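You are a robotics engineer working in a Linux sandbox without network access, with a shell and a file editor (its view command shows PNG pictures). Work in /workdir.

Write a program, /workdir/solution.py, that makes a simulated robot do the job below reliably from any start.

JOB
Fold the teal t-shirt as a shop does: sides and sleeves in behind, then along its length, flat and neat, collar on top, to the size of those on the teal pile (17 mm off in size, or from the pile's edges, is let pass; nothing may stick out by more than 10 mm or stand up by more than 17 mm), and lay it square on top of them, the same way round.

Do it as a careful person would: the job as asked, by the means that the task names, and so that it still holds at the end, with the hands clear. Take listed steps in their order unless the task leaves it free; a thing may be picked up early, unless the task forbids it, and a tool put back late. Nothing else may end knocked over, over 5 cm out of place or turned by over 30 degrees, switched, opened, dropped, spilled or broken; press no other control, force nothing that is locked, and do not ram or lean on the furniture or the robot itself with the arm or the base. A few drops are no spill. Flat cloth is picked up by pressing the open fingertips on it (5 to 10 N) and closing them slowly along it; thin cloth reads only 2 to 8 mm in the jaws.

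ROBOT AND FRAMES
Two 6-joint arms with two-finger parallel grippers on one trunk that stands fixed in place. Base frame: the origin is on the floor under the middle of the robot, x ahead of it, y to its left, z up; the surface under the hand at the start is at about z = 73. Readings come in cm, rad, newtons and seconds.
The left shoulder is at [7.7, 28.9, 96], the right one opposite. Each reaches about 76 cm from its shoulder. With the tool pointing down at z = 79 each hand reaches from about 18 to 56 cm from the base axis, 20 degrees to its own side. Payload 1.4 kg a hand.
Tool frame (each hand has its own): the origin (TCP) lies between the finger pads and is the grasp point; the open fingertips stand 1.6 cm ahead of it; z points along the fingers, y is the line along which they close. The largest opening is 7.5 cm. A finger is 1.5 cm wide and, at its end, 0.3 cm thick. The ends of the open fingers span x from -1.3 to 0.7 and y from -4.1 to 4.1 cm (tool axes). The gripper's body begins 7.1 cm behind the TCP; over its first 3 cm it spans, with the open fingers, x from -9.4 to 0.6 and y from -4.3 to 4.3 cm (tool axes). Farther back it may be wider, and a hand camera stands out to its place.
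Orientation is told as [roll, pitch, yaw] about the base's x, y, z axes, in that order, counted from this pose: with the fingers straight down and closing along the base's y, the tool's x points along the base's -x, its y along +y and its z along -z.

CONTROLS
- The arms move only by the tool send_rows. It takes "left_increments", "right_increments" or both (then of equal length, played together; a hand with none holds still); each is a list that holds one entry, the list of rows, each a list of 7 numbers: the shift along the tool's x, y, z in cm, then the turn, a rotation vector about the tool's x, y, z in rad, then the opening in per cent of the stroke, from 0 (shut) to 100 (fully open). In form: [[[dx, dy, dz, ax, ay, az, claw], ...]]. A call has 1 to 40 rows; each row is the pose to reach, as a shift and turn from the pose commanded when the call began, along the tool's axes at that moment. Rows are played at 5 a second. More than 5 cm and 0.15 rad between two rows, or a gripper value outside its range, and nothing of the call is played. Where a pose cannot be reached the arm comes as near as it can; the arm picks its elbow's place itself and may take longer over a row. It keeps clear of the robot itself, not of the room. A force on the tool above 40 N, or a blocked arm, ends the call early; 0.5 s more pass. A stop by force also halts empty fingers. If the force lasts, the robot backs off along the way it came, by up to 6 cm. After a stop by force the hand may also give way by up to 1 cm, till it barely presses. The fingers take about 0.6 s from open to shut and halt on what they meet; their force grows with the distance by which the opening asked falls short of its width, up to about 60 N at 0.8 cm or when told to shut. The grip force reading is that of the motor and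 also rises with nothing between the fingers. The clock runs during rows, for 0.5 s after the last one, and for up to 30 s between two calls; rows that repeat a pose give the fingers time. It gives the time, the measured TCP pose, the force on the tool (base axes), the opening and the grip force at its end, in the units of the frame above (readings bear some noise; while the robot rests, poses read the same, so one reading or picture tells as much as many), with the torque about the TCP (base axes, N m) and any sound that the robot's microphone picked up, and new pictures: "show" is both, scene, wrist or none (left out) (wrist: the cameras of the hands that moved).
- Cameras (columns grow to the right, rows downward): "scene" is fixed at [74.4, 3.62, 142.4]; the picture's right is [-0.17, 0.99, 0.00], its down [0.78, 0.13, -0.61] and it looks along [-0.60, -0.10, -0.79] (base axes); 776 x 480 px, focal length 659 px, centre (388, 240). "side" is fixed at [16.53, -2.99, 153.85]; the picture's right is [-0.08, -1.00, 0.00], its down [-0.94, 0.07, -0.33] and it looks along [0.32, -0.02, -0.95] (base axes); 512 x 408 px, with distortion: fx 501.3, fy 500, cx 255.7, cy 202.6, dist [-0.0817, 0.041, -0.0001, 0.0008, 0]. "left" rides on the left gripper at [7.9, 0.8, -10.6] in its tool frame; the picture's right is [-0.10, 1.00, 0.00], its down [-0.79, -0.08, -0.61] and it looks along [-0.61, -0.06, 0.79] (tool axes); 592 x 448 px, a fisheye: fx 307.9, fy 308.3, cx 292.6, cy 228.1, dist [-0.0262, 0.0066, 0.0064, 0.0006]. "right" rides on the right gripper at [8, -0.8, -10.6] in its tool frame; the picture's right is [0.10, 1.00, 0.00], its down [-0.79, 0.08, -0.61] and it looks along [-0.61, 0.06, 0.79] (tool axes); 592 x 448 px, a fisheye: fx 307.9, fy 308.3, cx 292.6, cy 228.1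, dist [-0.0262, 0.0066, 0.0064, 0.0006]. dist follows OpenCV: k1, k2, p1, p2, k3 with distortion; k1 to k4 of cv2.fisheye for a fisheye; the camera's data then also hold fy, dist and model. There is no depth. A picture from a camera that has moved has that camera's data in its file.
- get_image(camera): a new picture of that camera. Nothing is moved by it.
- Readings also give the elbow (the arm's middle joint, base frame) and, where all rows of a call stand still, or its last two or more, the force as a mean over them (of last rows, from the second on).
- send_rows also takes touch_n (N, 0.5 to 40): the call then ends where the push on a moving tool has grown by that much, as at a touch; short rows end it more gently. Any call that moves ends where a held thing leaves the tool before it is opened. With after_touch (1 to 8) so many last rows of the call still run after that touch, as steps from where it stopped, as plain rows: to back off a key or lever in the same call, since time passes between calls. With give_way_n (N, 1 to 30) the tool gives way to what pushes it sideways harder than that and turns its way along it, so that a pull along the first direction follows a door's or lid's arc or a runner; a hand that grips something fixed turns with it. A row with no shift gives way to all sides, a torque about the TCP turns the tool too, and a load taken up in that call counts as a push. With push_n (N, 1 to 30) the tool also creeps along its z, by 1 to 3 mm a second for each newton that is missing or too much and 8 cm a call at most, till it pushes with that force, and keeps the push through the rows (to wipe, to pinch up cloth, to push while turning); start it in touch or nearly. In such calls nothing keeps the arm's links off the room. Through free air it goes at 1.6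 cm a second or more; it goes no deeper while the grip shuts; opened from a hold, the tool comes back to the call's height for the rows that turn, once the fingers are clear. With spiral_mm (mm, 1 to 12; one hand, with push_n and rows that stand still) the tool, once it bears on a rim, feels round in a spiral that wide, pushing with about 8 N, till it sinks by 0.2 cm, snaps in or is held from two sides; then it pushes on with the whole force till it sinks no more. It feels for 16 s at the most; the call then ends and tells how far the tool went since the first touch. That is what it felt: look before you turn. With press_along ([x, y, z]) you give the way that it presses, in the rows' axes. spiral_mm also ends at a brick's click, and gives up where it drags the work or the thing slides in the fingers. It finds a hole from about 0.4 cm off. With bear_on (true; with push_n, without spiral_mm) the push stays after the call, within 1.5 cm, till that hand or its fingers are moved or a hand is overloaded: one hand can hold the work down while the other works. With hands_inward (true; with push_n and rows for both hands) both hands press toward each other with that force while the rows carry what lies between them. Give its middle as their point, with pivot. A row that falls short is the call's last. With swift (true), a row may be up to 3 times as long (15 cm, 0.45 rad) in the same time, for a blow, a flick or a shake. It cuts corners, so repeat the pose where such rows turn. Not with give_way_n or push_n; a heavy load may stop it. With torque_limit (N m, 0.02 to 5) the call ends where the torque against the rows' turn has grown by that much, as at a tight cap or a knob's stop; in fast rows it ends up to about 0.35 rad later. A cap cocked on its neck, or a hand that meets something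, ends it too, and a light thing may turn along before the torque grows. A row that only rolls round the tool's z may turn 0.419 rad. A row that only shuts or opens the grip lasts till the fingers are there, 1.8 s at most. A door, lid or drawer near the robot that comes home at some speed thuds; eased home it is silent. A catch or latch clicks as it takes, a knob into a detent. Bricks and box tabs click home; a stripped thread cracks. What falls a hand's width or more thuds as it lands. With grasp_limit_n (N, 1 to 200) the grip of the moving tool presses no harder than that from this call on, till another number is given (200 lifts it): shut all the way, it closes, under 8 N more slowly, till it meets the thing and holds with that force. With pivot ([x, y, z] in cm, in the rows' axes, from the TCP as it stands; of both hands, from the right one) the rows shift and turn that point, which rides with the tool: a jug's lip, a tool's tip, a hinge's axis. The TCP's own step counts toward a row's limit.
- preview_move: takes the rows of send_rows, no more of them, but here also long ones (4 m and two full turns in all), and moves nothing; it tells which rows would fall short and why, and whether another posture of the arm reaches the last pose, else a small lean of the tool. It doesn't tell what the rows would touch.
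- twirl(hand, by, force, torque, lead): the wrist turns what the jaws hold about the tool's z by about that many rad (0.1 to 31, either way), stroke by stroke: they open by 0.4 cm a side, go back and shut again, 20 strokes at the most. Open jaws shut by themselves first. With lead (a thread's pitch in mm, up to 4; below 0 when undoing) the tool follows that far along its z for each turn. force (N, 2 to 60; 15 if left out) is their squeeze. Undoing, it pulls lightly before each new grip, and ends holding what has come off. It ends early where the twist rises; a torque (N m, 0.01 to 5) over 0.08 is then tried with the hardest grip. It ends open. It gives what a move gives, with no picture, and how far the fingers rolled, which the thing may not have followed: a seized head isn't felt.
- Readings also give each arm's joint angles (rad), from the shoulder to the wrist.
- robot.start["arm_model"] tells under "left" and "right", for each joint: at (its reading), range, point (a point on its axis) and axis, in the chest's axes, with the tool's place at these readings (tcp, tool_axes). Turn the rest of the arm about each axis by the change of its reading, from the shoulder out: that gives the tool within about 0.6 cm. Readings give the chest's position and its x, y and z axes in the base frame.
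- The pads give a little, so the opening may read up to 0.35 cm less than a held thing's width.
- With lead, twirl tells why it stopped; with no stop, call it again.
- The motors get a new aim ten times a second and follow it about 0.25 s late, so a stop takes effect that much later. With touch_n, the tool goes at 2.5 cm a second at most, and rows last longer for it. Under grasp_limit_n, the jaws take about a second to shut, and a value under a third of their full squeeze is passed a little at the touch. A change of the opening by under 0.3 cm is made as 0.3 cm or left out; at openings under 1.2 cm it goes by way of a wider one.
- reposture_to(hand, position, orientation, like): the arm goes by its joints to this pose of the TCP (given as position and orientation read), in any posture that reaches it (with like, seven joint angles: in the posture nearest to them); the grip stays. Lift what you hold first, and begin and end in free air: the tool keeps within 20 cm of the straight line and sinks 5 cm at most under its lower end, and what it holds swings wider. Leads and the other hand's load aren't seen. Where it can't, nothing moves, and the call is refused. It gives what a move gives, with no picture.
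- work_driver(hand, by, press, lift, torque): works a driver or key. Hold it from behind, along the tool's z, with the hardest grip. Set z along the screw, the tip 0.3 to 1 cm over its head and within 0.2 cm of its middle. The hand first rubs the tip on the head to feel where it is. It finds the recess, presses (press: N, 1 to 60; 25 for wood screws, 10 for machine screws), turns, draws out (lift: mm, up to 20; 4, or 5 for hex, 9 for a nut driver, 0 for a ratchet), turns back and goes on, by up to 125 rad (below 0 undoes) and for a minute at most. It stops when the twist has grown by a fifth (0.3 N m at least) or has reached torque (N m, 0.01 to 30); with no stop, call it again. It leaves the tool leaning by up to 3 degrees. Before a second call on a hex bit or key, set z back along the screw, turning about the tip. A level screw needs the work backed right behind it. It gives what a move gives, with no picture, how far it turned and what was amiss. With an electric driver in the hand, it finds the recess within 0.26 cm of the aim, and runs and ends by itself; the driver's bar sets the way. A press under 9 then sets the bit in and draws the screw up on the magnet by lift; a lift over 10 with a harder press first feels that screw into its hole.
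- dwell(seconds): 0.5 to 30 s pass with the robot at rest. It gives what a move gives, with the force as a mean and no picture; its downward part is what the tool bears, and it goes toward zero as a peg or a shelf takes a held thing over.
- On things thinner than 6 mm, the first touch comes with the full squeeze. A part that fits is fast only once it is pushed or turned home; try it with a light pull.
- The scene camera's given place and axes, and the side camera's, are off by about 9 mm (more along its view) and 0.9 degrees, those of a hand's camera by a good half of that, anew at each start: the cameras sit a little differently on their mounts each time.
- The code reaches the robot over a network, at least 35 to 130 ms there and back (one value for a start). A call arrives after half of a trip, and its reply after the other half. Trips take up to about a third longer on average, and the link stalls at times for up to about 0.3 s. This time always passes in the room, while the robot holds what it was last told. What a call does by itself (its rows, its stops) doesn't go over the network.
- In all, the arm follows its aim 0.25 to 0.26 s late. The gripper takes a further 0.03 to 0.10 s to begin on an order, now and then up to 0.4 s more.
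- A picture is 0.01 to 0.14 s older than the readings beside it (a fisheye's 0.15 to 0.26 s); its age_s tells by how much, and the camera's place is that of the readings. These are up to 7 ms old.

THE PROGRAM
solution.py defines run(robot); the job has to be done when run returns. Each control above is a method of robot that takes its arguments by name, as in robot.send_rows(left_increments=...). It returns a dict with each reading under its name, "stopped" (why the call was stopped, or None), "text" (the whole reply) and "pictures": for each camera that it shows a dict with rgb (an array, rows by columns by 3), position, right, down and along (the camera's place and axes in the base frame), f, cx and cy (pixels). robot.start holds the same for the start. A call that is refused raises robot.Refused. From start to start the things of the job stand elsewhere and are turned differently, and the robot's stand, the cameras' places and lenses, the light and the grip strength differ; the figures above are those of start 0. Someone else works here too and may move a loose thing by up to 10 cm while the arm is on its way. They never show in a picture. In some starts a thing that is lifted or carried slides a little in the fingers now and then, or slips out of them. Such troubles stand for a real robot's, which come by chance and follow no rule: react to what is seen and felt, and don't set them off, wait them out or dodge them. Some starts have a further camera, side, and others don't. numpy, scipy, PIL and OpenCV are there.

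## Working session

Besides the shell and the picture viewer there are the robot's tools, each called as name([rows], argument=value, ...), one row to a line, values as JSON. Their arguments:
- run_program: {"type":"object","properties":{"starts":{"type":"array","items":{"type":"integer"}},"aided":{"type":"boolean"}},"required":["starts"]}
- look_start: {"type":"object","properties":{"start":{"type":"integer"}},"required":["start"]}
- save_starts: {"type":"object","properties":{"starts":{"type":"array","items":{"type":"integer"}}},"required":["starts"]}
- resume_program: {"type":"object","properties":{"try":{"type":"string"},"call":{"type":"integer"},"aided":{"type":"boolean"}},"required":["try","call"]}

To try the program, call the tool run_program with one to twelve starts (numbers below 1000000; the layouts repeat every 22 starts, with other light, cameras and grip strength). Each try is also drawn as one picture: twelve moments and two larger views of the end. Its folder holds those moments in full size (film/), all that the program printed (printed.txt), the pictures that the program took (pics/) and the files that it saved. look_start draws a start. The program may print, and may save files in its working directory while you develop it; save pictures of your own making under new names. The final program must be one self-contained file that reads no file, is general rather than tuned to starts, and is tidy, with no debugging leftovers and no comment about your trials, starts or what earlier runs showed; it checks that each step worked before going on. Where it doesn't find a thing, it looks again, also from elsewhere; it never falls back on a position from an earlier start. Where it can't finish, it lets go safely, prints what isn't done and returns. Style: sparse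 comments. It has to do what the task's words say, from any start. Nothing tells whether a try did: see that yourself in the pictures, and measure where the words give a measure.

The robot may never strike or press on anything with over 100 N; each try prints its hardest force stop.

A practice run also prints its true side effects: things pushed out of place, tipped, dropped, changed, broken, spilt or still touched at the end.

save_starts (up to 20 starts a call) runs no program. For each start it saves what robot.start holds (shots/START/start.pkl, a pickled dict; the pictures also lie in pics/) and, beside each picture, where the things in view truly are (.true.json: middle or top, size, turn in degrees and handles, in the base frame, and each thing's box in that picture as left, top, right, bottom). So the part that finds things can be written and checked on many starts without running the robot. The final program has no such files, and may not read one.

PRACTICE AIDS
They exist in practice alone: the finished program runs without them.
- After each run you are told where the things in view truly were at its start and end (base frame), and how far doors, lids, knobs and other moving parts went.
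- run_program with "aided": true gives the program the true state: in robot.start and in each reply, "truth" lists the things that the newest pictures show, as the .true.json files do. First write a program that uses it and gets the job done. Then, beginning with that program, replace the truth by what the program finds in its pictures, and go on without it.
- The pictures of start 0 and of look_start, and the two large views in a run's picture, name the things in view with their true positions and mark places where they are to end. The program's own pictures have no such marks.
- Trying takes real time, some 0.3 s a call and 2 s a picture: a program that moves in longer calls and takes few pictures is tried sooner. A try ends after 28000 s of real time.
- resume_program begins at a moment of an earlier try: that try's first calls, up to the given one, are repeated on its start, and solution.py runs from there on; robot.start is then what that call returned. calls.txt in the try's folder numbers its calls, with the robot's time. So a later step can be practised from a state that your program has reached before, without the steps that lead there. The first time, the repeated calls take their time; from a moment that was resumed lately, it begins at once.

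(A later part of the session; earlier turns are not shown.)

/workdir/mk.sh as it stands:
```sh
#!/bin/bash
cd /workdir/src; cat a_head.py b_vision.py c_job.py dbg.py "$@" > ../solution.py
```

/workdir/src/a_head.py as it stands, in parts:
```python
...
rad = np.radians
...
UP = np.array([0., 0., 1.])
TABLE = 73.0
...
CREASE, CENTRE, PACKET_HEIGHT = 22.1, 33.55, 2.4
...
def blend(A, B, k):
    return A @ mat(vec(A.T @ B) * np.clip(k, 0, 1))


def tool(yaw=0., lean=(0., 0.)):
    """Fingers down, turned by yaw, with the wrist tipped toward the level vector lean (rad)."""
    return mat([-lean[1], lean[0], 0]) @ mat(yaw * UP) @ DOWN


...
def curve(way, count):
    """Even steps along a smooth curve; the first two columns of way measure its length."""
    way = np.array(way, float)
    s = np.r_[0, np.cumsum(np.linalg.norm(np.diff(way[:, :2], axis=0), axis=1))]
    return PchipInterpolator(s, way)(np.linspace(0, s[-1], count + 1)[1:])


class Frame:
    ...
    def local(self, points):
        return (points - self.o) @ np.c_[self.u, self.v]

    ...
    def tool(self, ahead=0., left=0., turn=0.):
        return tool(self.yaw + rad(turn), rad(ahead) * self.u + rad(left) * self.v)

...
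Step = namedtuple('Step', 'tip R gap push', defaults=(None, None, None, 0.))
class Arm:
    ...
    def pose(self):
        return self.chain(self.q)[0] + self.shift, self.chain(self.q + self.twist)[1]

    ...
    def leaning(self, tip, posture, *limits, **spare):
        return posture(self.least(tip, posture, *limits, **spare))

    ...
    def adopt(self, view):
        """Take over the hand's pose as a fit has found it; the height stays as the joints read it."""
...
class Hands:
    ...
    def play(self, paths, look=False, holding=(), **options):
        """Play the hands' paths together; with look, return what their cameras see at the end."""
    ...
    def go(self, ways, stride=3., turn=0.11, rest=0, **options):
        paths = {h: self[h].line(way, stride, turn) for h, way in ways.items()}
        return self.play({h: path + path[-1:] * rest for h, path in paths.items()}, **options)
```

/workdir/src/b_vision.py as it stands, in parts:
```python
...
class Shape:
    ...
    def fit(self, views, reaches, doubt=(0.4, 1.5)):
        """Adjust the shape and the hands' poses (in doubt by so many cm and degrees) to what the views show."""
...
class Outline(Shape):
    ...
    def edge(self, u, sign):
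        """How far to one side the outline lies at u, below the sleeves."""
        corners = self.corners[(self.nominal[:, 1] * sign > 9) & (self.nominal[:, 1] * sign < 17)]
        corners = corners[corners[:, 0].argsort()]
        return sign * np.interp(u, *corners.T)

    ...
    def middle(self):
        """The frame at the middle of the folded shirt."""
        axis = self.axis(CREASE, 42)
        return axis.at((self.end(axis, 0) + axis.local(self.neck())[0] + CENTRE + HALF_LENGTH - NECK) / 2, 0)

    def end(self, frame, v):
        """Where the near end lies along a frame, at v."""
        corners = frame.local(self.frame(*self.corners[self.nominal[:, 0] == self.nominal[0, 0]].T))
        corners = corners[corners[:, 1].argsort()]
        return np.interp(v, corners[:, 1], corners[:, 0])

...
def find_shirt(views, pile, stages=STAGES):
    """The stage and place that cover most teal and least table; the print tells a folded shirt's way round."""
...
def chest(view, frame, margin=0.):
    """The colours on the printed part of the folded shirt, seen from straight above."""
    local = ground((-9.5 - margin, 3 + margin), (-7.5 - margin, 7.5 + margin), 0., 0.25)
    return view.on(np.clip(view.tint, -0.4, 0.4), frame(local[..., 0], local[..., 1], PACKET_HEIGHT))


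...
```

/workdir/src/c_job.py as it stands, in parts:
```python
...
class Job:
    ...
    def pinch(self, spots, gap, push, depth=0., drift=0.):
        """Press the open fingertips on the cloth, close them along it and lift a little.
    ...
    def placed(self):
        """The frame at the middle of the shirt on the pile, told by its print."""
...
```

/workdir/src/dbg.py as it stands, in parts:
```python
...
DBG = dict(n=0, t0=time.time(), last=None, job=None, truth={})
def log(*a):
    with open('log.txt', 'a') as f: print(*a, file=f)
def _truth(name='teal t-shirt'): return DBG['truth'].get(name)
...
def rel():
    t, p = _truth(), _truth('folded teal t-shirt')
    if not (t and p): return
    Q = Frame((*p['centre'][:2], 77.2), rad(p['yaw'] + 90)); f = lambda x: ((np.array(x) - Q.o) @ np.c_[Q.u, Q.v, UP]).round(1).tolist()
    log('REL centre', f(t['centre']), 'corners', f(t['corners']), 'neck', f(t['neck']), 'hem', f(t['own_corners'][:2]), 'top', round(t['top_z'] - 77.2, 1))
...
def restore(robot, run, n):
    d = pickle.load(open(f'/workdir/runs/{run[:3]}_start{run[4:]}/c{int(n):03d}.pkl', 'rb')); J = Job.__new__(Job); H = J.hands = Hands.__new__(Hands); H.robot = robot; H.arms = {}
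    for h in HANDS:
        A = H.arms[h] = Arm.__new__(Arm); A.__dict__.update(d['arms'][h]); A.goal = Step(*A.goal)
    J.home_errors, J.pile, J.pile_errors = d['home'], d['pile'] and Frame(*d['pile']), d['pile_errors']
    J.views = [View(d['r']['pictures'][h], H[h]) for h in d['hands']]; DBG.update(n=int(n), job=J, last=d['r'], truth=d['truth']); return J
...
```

View /workdir/dev/m.png

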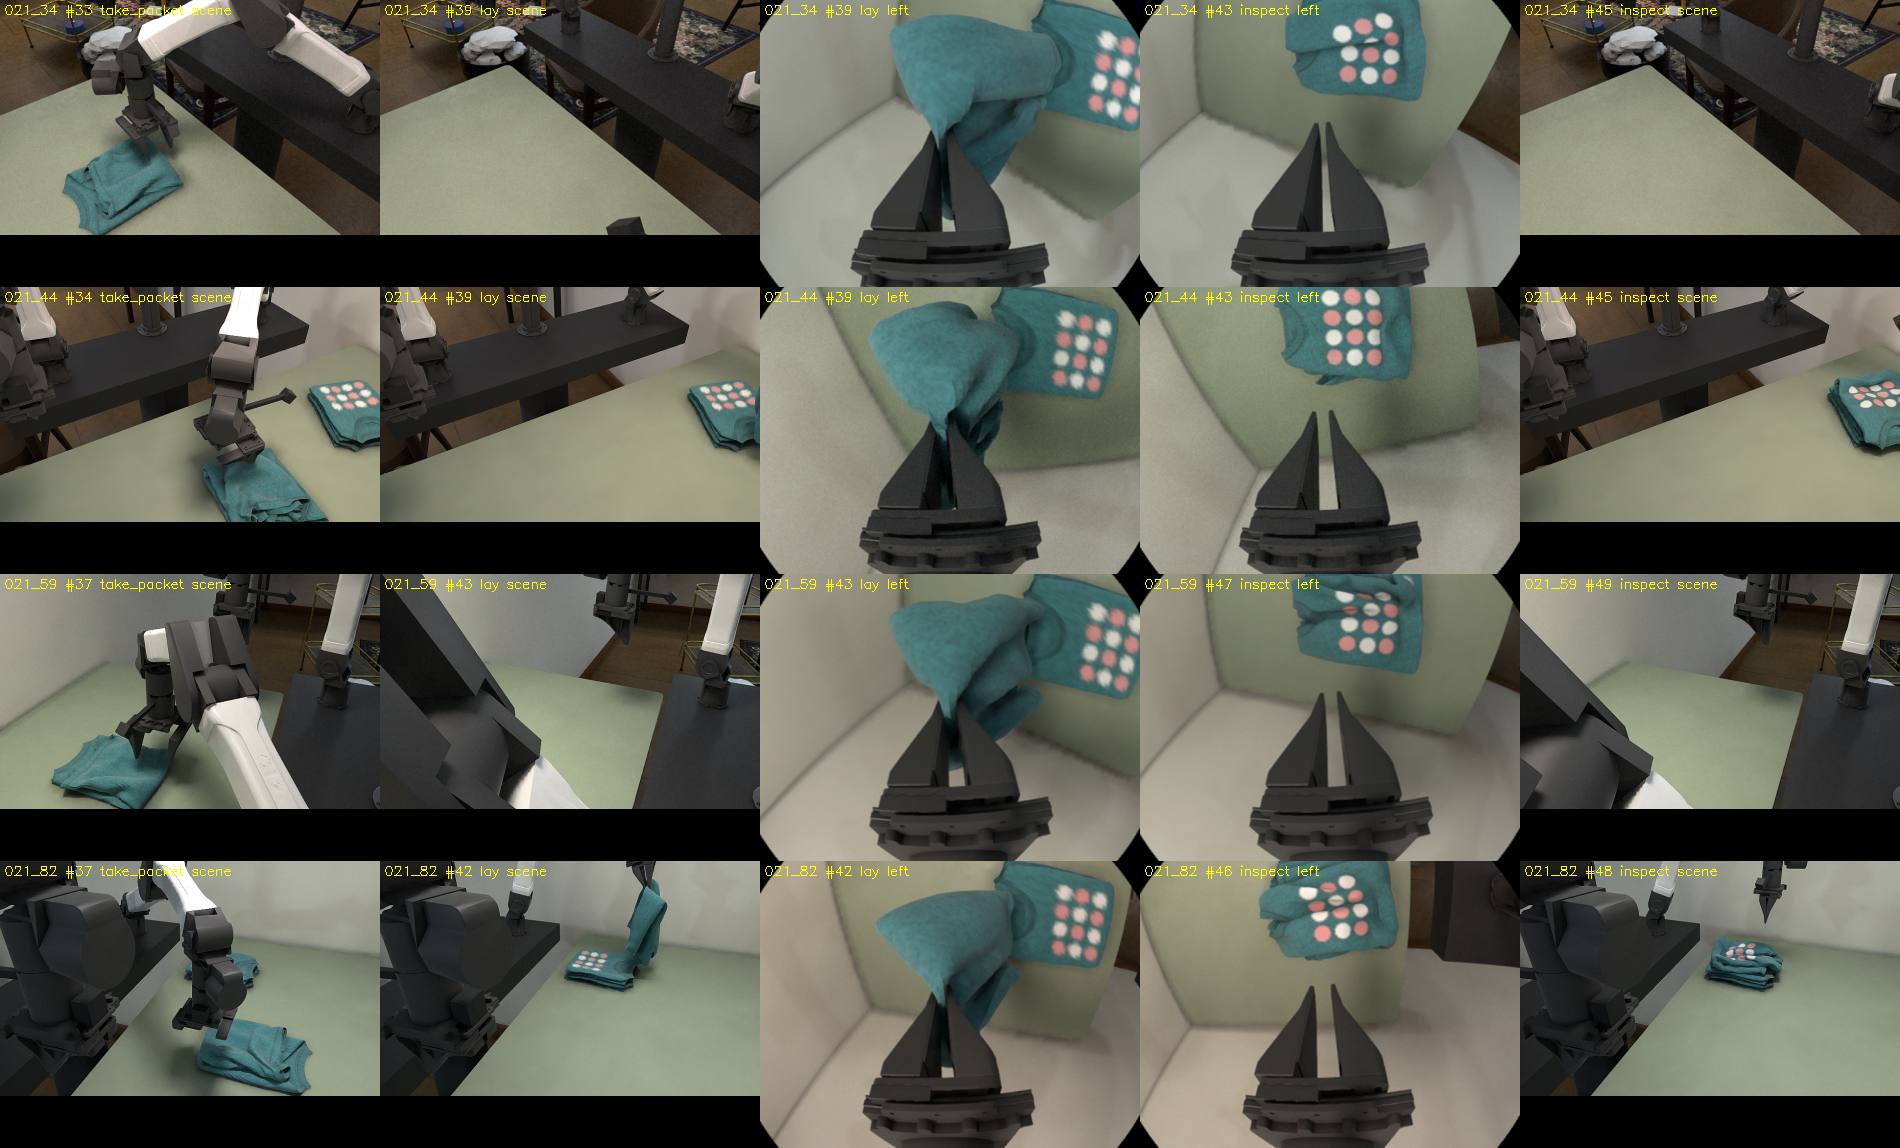

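```bash
cd /workdir; grep -E '^#(39|4[0-4])' runs/026_start0/log.txt | cut -c1-40; sed -n '40,45p' runs/026_start0/calls.txt | cut -c1-100
cat > src/x7.py <<'E'


def state(J, tag):
    P = J.pile; t, p = _truth(), _truth('folded teal t-shirt'); f = lambda x: ((np.array(x) - P.o) @ np.c_[P.u, P.v, UP]).round(1).tolist()
    log('STATE', tag, 'tip', f(J.hands['left'].pose()[0]), 'c', f(t['centre']), 'corners', f(t['corners']), 'hem', f(t['own_corners'][:2]), 'top', round(t['top_z'] - 77.2, 1), 'pile', f(p['centre'])[:2], round(p['yaw'] + 90 - np.degrees(P.yaw), 1))
def beside(robot, run, n):
    J = restore(robot, run, n - 1); v0 = J.views[0]; J = restore(robot, run, n); v0.arm = J.hands['left']; views = [v0, J.views[0]]
    packet = find_shirt(views, J.pile, ['packet']).fit(views, (30, 15, 8, 4, 3), (0.3, 1.)); J.hands['left'].adopt(views[-1])
    J.pattern = chest(v0, packet.middle()); J.overview_errors = J.pile_errors; state(J, 'beside')
    return J, packet
def watch(J):
    P = J.pile
    J.hands.go({'right': [Step(np.array([min(P.o[0], 44), min(P.o[1] - 48, 4), TABLE + 14]), tool(rad(70), (-rad(5), -rad(25))), 7.5)]}, 4, 0.14)
def tow2(J, packet, gap, keys, chunks, count=24):
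    arm, P = J.hands['left'], J.pile
    S = packet.middle(); u = packet.end(S, 0) + 9.7
    half = (packet.edge(CENTRE + u, 1) + packet.edge(CENTRE + u, -1)) / 2
    jaws = S(u, half + 0.8 - gap / 2); R0 = arm.leaning(jaws, lambda t: S.tool(-t, 9))
    J.hands.go({'left': [Step(jaws + 8 * UP, R0, gap), Step(jaws + 5 * UP)]}, 4)
    J.pinch({'left': (jaws, -S.v, R0)}, gap, 8, 0.2, 1.)
    arm.errors = J.pile_errors
    u0, v0 = P.local(arm.goal.tip); v1 = half + 2.7 - gap
    way = curve(keys(u0, v0, u, v1), count)
    path = [Step(P(u, v, z), blend(R0, P.tool(-10, tilt), k), 0.) for v, z, k, u, tilt in way]
    for a, b in zip([0] + chunks, chunks + [count]):
        J.hands.play({'left': path[a:b], 'right': [J.hands['right'].goal]}, holding=['left'], look=True); state(J, b)
    tip = arm.goal.tip + 4 * P.v
    J.hands.go({'left': [Step(gap=2.5), Step(), Step(tip + 2.2 * UP), Step(tip - 3 * P.v + 9 * UP)]}, 1.5)
    F = J.placed(); log('PLACED', round(float(F.score), 2), P.local(F.o), np.degrees(F.yaw - P.yaw).round(1)); state(J, 'end'); rel()
    return F
def experiment(robot):
    J, packet = beside(robot, '026_0', 42); DBG['both'] = True; h = 4.3
    tow2(J, packet, 4.5, lambda u0, v0, u, v1: [(v0, -2.9, 0, u0, 40), (v0 + 1.5, h - 3, 0.4, u0, 40), (-15, h, 0.8, (u0 + 2 * u) / 3, 40), (-5, h, 1, u, 40), (1, 2.8, 1, u, 40), (v1, 1.8, 1, u, 40)], [8, 12, 16, 20])
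E
./mk.sh x7.py
```

```text
#39 slide t=141.1 real=1042  
#40 slide t=142.3 real=1061  
#41 hover t=144.9 real=1070  
#42 hover t=146.7 real=1074  
#43 tow t=148.4 real=1076  
#44 pinch t=151.8 real=1123  
40 142.3 s send_rows
41 144.9 s send_rows
42 146.7 s send_rows
43 148.4 s send_rows
44 151.8 s send_rows
45 154.2 s send_rows
```

resume_program(try="026_start0", call=42, aided=true)

```text
start 0: the program ran to its end; ended at 173 s after 11 calls; force stops 0; side effects: none; picture: runs/027_start0/film.png
truly, at the start (base frame, cm): teal t-shirt middle [48.6, -5.9, 73.2], its own corners (two of the hem, then the upper outer ends) [[23.1, -18.7, 73.2], [28.3, 14.2, 73.2], [63.9, 17.2, 73.3], [56.0, -32.6, 73.3]], the middle of its top edge [68.6, -9.1, 73.2], 100% lying open; folded teal t-shirt middle [43.7, 36.8, 76.1], turned -108.0 degrees; folded teal t-shirt middle [44.3, 35.9, 74.0], turned -111.0 degrees
truly, at the end (base frame, cm): teal t-shirt middle [42.1, 36.6, 78.4], its own corners (two of the hem, then the upper outer ends) [[50.8, 37.8, 78.3], [48.2, 29.2, 78.1], [43.3, 34.0, 77.6], [44.7, 37.0, 77.8]], the middle of its top edge [53.5, 34.8, 77.6], 28% lying open; folded teal t-shirt middle [44.6, 39.2, 76.1], turned -113.0 degrees; folded teal t-shirt middle [44.6, 36.8, 74.0], turned -112.0 degrees
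```

```bash
cd /workdir; grep -E 'STATE|PLACED|REL|Error' runs/027_start0/log.txt | cut -c1-260; python3 dev/pp.py 5 380 027_0 tow2:0/s,tow2:1/s,tow2:2/s,tow2:3/s,tow2:4/s,tow2:0/l,tow2:1/l,tow2:2/l,tow2:3/l,tow2:4/l,tow2:0/r,tow2:1/r,tow2:2/r,tow2:3/r,hover/l
```

```text
STATE beside tip [-2.9, -19.2, 3.3] c [-1.0, -25.2, -2.9] corners [[-11.3, -16.5, -2.9], [-10.4, -35.3, -2.2], [11.1, -32.6, -2.5], [9.4, -15.6, -2.2]] hem [[7.1, -20.9, -2.8], [7.2, -28.7, -3.3]] top -0.5 pile [0.1, -0.3] -0.3
STATE 8 tip [-2.4, -12.9, 4.1] c [-1.0, -18.6, -0.9] corners [[-9.5, -10.3, 1.3], [-10.2, -28.2, -2.2], [11.3, -24.8, -2.5], [6.6, -8.0, 1.8]] hem [[6.2, -12.7, -1.2], [7.2, -21.2, -3.2]] top 6.4 pile [0.1, -0.3] -0.3
STATE 12 tip [-2.3, -7.4, 3.8] c [-1.0, -14.1, -0.6] corners [[-9.7, -5.6, 1.4], [-10.6, -23.0, -2.3], [10.9, -20.8, -3.4], [7.4, -6.2, 1.0]] hem [[6.6, -10.9, 0.4], [7.3, -17.0, -3.1]] top 6.1 pile [0.1, -0.3] -0.3
STATE 16 tip [-2.3, -2.4, 3.9] c [-0.9, -9.8, 0.0] corners [[-9.8, -1.6, 0.8], [-10.3, -18.9, -2.2], [10.9, -16.3, -3.5], [7.0, -1.1, 0.7]] hem [[6.7, -6.1, 1.0], [7.2, -12.8, -2.6]] top 6.1 pile [0.1, -0.3] -0.3
STATE 20 tip [-2.3, 2.8, 2.5] c [-1.2, -5.7, 0.3] corners [[-10.2, 3.2, 0.7], [-10.3, -14.7, -1.6], [10.3, -13.3, -1.9], [7.3, 2.4, 0.1]] hem [[6.5, -2.3, 1.1], [6.8, -10.0, -1.3]] top 4.8 pile [0.2, 1.4] -3.3
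STATE 24 tip [-2.3, 8.0, 2.2] c [-1.2, -0.9, 1.3] corners [[-10.4, 8.2, 0.7], [-10.4, -10.1, 1.8], [10.3, -9.1, 0.8], [7.2, 7.7, 0.1]] hem [[6.6, 3.0, 1.2], [6.7, -6.1, 0.9]] top 4.8 pile [0.3, 2.2] -5.3
PLACED 0.81 [0.47 0.03] 2.0
STATE end tip [-5.9, -0.3, 20.0] c [-1.3, -1.0, 1.2] corners [[-10.5, 8.1, 0.6], [-10.6, -10.3, 1.0], [10.2, -9.5, 0.3], [7.2, 7.7, 0.0]] hem [[6.6, 2.8, 1.1], [6.7, -6.2, 0.9]] top 4.5 pile [0.3, 2.2] -5.3
REL centre [-1.3, -3.4, 1.2] corners [[-11.3, 4.9, 0.6], [-9.7, -13.5, 1.0], [11.0, -10.8, 0.3], [6.3, 6.1, 0.0]] neck [9.9, -0.6, 0.4] hem [[6.3, 1.1, 1.1], [7.2, -7.8, 0.9]] top 4.5
```

View /workdir/dev/m.png

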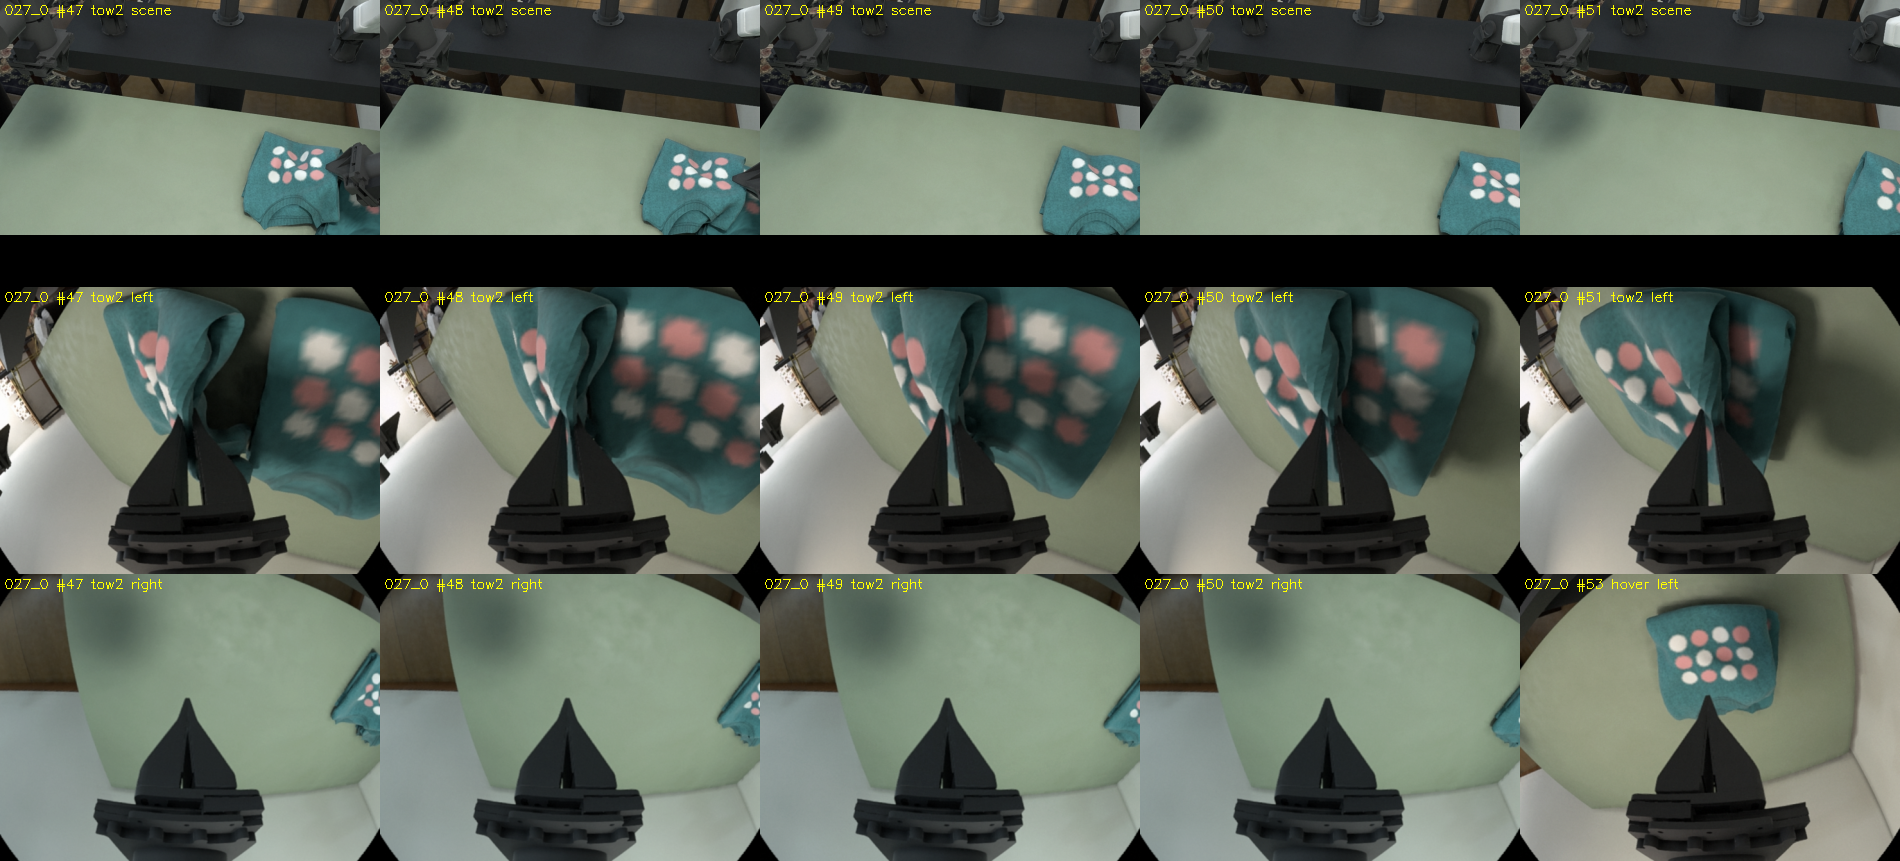

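```bash
cd /workdir; python3 - <<'E'
s=open('src/x7.py').read(); s=s[:s.index('def experiment')]
s=s.replace("""    path = [Step(P(u, v, z), blend(R0, P.tool(-10, tilt), k), 0.) for v, z, k, u, tilt in way]""","""    path = [Step(P(u, v, z), blend(R0, P.tool(-10, tilt), k), 0.) for v, z, k, u, tilt in way]""")
s+='''def experiment(robot):
    J, packet = beside(robot, '026_0', 42); DBG['both'] = True; watch(J)
    tow2(J, packet, 4.5, lambda u0, v0, u, v1: [(v0, -2.9, 0, u0, 10), (v0 + 0.5, 2, 0.4, u0, 15), (-17, 11, 0.8, (u0 + 2 * u) / 3, 15), (-11, 17, 1, u, 10), (-5, 15, 1, u, 20), (2, 9.5, 1, u, 35), (v1, 1.8, 1, u, 40)], [10, 16, 21, 26], 32)
'''
open('src/x7.py','w').write(s)
E
./mk.sh x7.py
```

```text
(no output)
```

resume_program(try="026_start0", call=42, aided=true)

```text
start 0: the program ran to its end; ended at 173 s after 12 calls; force stops 0; side effects: none; picture: runs/028_start0/film.png
truly, at the start (base frame, cm): teal t-shirt middle [48.6, -5.9, 73.2], its own corners (two of the hem, then the upper outer ends) [[23.1, -18.7, 73.2], [28.3, 14.2, 73.2], [63.9, 17.2, 73.3], [56.0, -32.6, 73.3]], the middle of its top edge [68.6, -9.1, 73.2], 100% lying open; folded teal t-shirt middle [43.7, 36.8, 76.1], turned -108.0 degrees; folded teal t-shirt middle [44.3, 35.9, 74.0], turned -111.0 degrees
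truly, at the end (base frame, cm): teal t-shirt middle [41.6, 35.2, 78.0], its own corners (two of the hem, then the upper outer ends) [[48.3, 38.8, 77.3], [47.0, 24.7, 75.8], [42.0, 26.2, 75.3], [43.8, 34.5, 77.8]], the middle of its top edge [47.2, 35.1, 77.3], 29% lying open; folded teal t-shirt middle [43.7, 36.8, 76.1], turned -108.0 degrees; folded teal t-shirt middle [44.3, 35.9, 74.0], turned -111.0 degrees
```

```bash
cd /workdir; grep -E 'STATE|PLACED|REL|Error' runs/028_start0/log.txt | cut -c1-260; python3 dev/pp.py 5 380 028_0 tow2:0/s,tow2:1/s,tow2:2/s,tow2:3/s,tow2:4/s,tow2:0/l,tow2:1/l,tow2:2/l,tow2:3/l,tow2:4/l,tow2:0/r,tow2:1/r,tow2:2/r,tow2:3/r,hover/l
```

```text
STATE beside tip [-2.9, -19.2, 3.3] c [-1.0, -25.2, -2.9] corners [[-11.3, -16.5, -2.9], [-10.4, -35.3, -2.2], [11.1, -32.6, -2.5], [9.4, -15.6, -2.2]] hem [[7.1, -20.9, -2.8], [7.2, -28.7, -3.3]] top -0.5 pile [0.1, -0.3] -0.3
STATE 10 tip [-2.2, -16.5, 11.3] c [-1.1, -18.4, 3.5] corners [[-9.4, -13.6, 10.7], [-9.9, -26.4, -2.7], [10.9, -20.2, -2.8], [5.9, -10.4, 10.4]] hem [[4.7, -12.6, 5.4], [6.6, -17.4, -1.8]] top 14.2 pile [0.1, -0.3] -0.3
STATE 16 tip [-2.4, -10.0, 16.6] c [-1.2, -11.1, 7.2] corners [[4.6, -3.4, 16.0], [-9.8, -7.5, 15.3], [-7.7, -17.3, 0.7], [9.4, -12.4, -3.7]] hem [[2.9, -5.5, 10.2], [7.1, -11.4, -1.5]] top 19.7 pile [0.1, -0.3] -0.3
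STATE 21 tip [-2.6, -2.6, 13.5] c [-1.4, -7.0, 5.1] corners [[-9.5, 0.4, 12.4], [-9.0, -13.9, -1.2], [9.4, -12.7, -3.7], [4.5, 3.5, 11.3]] hem [[3.2, -0.2, 6.3], [7.1, -11.4, -1.5]] top 16.3 pile [0.1, -0.3] -0.3
STATE 26 tip [-2.6, 2.9, 8.9] c [-1.4, -4.6, 2.8] corners [[-9.5, 5.1, 6.5], [-9.8, -13.1, -1.2], [9.4, -12.9, -3.2], [4.8, 6.9, 4.8]] hem [[3.2, 2.6, 1.3], [7.2, -11.1, -1.5]] top 11.4 pile [0.1, -0.3] -0.3
STATE 32 tip [-2.8, 7.7, 1.7] c [-1.3, -2.3, 0.8] corners [[-10.5, 7.8, 0.8], [-9.6, -11.9, 1.3], [9.2, -12.1, -1.7], [5.9, 8.2, 1.2]] hem [[3.9, 3.0, 0.1], [6.9, -10.7, -1.3]] top 4.7 pile [0.1, -0.3] -0.3
PLACED 0.78 [ 0.21 -0.22] 2.0
STATE end tip [-5.9, -0.4, 20.0] c [-1.4, -2.5, 0.8] corners [[-10.7, 7.8, 0.7], [-9.8, -12.0, 0.8], [9.2, -12.3, -2.2], [6.0, 8.1, 1.2]] hem [[3.9, 3.0, 0.1], [7.0, -10.8, -1.4]] top 4.8 pile [0.1, -0.3] -0.3
REL centre [-1.5, -2.2, 0.8] corners [[-10.9, 8.0, 0.7], [-9.9, -11.7, 0.8], [9.1, -12.0, -2.2], [5.8, 8.5, 1.2]] neck [3.9, -0.5, 0.1] hem [[3.8, 3.3, 0.1], [6.9, -10.5, -1.4]] top 4.8
```

View /workdir/dev/m.png

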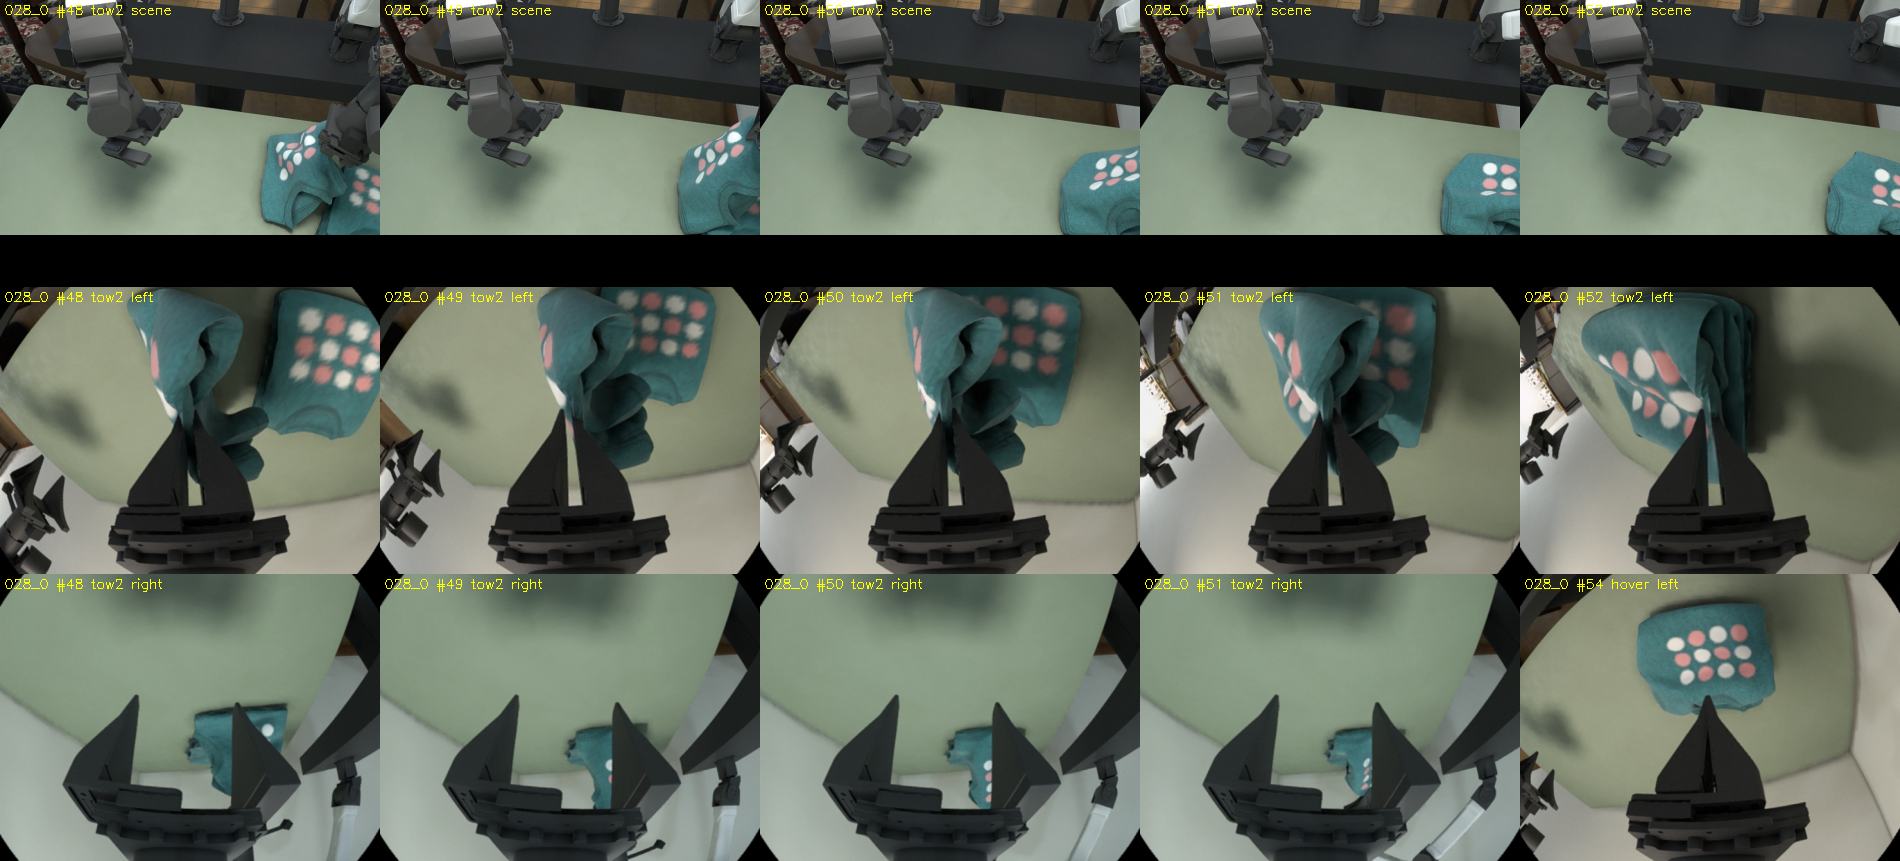

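```bash
cd /workdir; python3 - <<'E'
s=open('src/x7.py').read(); s=s[:s.index('def experiment')]
s+='''def experiment(robot):
    J, packet = beside(robot, '026_0', 42); DBG['both'] = True; h = 7.5
    tow2(J, packet, 4.5, lambda u0, v0, u, v1: [(v0, -2.9, 0, u0, 40), (v0 + 1.5, 1.3, 0.4, u0, 40), (-15, 4.3, 0.8, (u0 + 2 * u) / 3, 40), (-5, h - 1.5, 1, u, 40), (v1 - 3, h, 1, u, 40), (v1 - 0.7, h - 2.5, 1, u, 40), (v1 + 0.5, 1.8, 1, u, 40)], [16, 20, 24], 30)
'''
open('src/x7.py','w').write(s)
E
./mk.sh x7.py
```

```text
(no output)
```

resume_program(try="026_start0", call=42, aided=true)

```text
start 0: the program ran to its end; ended at 174 s after 10 calls; force stops 0; side effects: none; picture: runs/029_start0/film.png
truly, at the start (base frame, cm): teal t-shirt middle [48.6, -5.9, 73.2], its own corners (two of the hem, then the upper outer ends) [[23.1, -18.7, 73.2], [28.3, 14.2, 73.2], [63.9, 17.2, 73.3], [56.0, -32.6, 73.3]], the middle of its top edge [68.6, -9.1, 73.2], 100% lying open; folded teal t-shirt middle [43.7, 36.8, 76.1], turned -108.0 degrees; folded teal t-shirt middle [44.3, 35.9, 74.0], turned -111.0 degrees
truly, at the end (base frame, cm): teal t-shirt middle [42.5, 37.1, 78.7], its own corners (two of the hem, then the upper outer ends) [[51.0, 40.4, 77.4], [48.7, 29.6, 78.0], [43.7, 34.5, 77.6], [45.1, 37.4, 77.7]], the middle of its top edge [53.3, 36.1, 77.3], 29% lying open; folded teal t-shirt middle [43.9, 37.4, 76.1], turned -110.0 degrees; folded teal t-shirt middle [44.3, 36.0, 74.0], turned -111.0 degrees
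```

```bash
cd /workdir; grep -E 'STATE|PLACED|REL|Error' runs/029_start0/log.txt | cut -c1-260; python3 dev/pp.py 5 380 029_0 tow2:0/l,tow2:1/l,tow2:2/l,tow2:3/l,hover/l
```

```text
STATE beside tip [-2.9, -19.2, 3.3] c [-1.0, -25.2, -2.9] corners [[-11.3, -16.5, -2.9], [-10.4, -35.3, -2.2], [11.1, -32.6, -2.5], [9.4, -15.6, -2.2]] hem [[7.1, -20.9, -2.8], [7.2, -28.7, -3.3]] top -0.5 pile [0.1, -0.3] -0.3
STATE 16 tip [-2.2, -4.5, 5.9] c [-0.7, -10.7, 0.5] corners [[-9.1, -2.2, 2.8], [-10.3, -19.3, -2.3], [11.1, -17.0, -3.5], [6.8, -1.2, 2.6]] hem [[6.5, -6.3, 1.0], [7.4, -13.4, -2.5]] top 8.2 pile [0.1, -0.3] -0.3
STATE 20 tip [-2.2, 0.4, 6.9] c [-0.8, -6.5, 1.8] corners [[-9.1, 2.3, 3.3], [-9.7, -15.6, -1.8], [11.1, -12.8, -2.4], [6.3, 4.2, 3.4]] hem [[5.9, -0.9, 1.2], [7.4, -10.5, -0.6]] top 9.2 pile [0.1, -0.3] -0.3
STATE 24 tip [-2.3, 4.9, 7.5] c [-1.1, -2.4, 3.0] corners [[-8.8, 7.1, 3.8], [-10.9, -11.1, 1.4], [10.5, -10.2, 0.8], [5.8, 8.8, 4.2]] hem [[5.5, 3.7, 1.7], [7.0, -7.4, 1.0]] top 10.1 pile [0.2, 0.3] -2.3
STATE 30 tip [-2.4, 8.3, 1.9] c [-1.0, -0.4, 1.5] corners [[-9.4, 8.9, 1.8], [-10.8, -9.5, 2.5], [10.1, -9.1, 0.7], [6.9, 10.4, -0.1]] hem [[6.0, 5.3, 0.2], [7.1, -5.7, 0.8]] top 4.5 pile [0.2, 0.3] -2.3
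PLACED 0.81 [0.68 0.77] 3.0
STATE end tip [-5.9, -0.5, 20.1] c [-1.1, -0.4, 1.5] corners [[-9.5, 9.0, 1.7], [-10.9, -9.5, 2.3], [10.7, -8.6, 1.2], [6.9, 10.4, -0.1]] hem [[6.0, 5.3, 0.2], [7.1, -5.7, 0.8]] top 4.6 pile [0.2, 0.3] -2.3
REL centre [-1.2, -0.8, 1.5] corners [[-10.0, 8.3, 1.7], [-10.6, -10.3, 2.3], [10.9, -8.5, 1.2], [6.3, 10.4, -0.1]] neck [9.3, 2.0, 0.1] hem [[5.6, 5.2, 0.2], [7.2, -5.7, 0.8]] top 4.6
```

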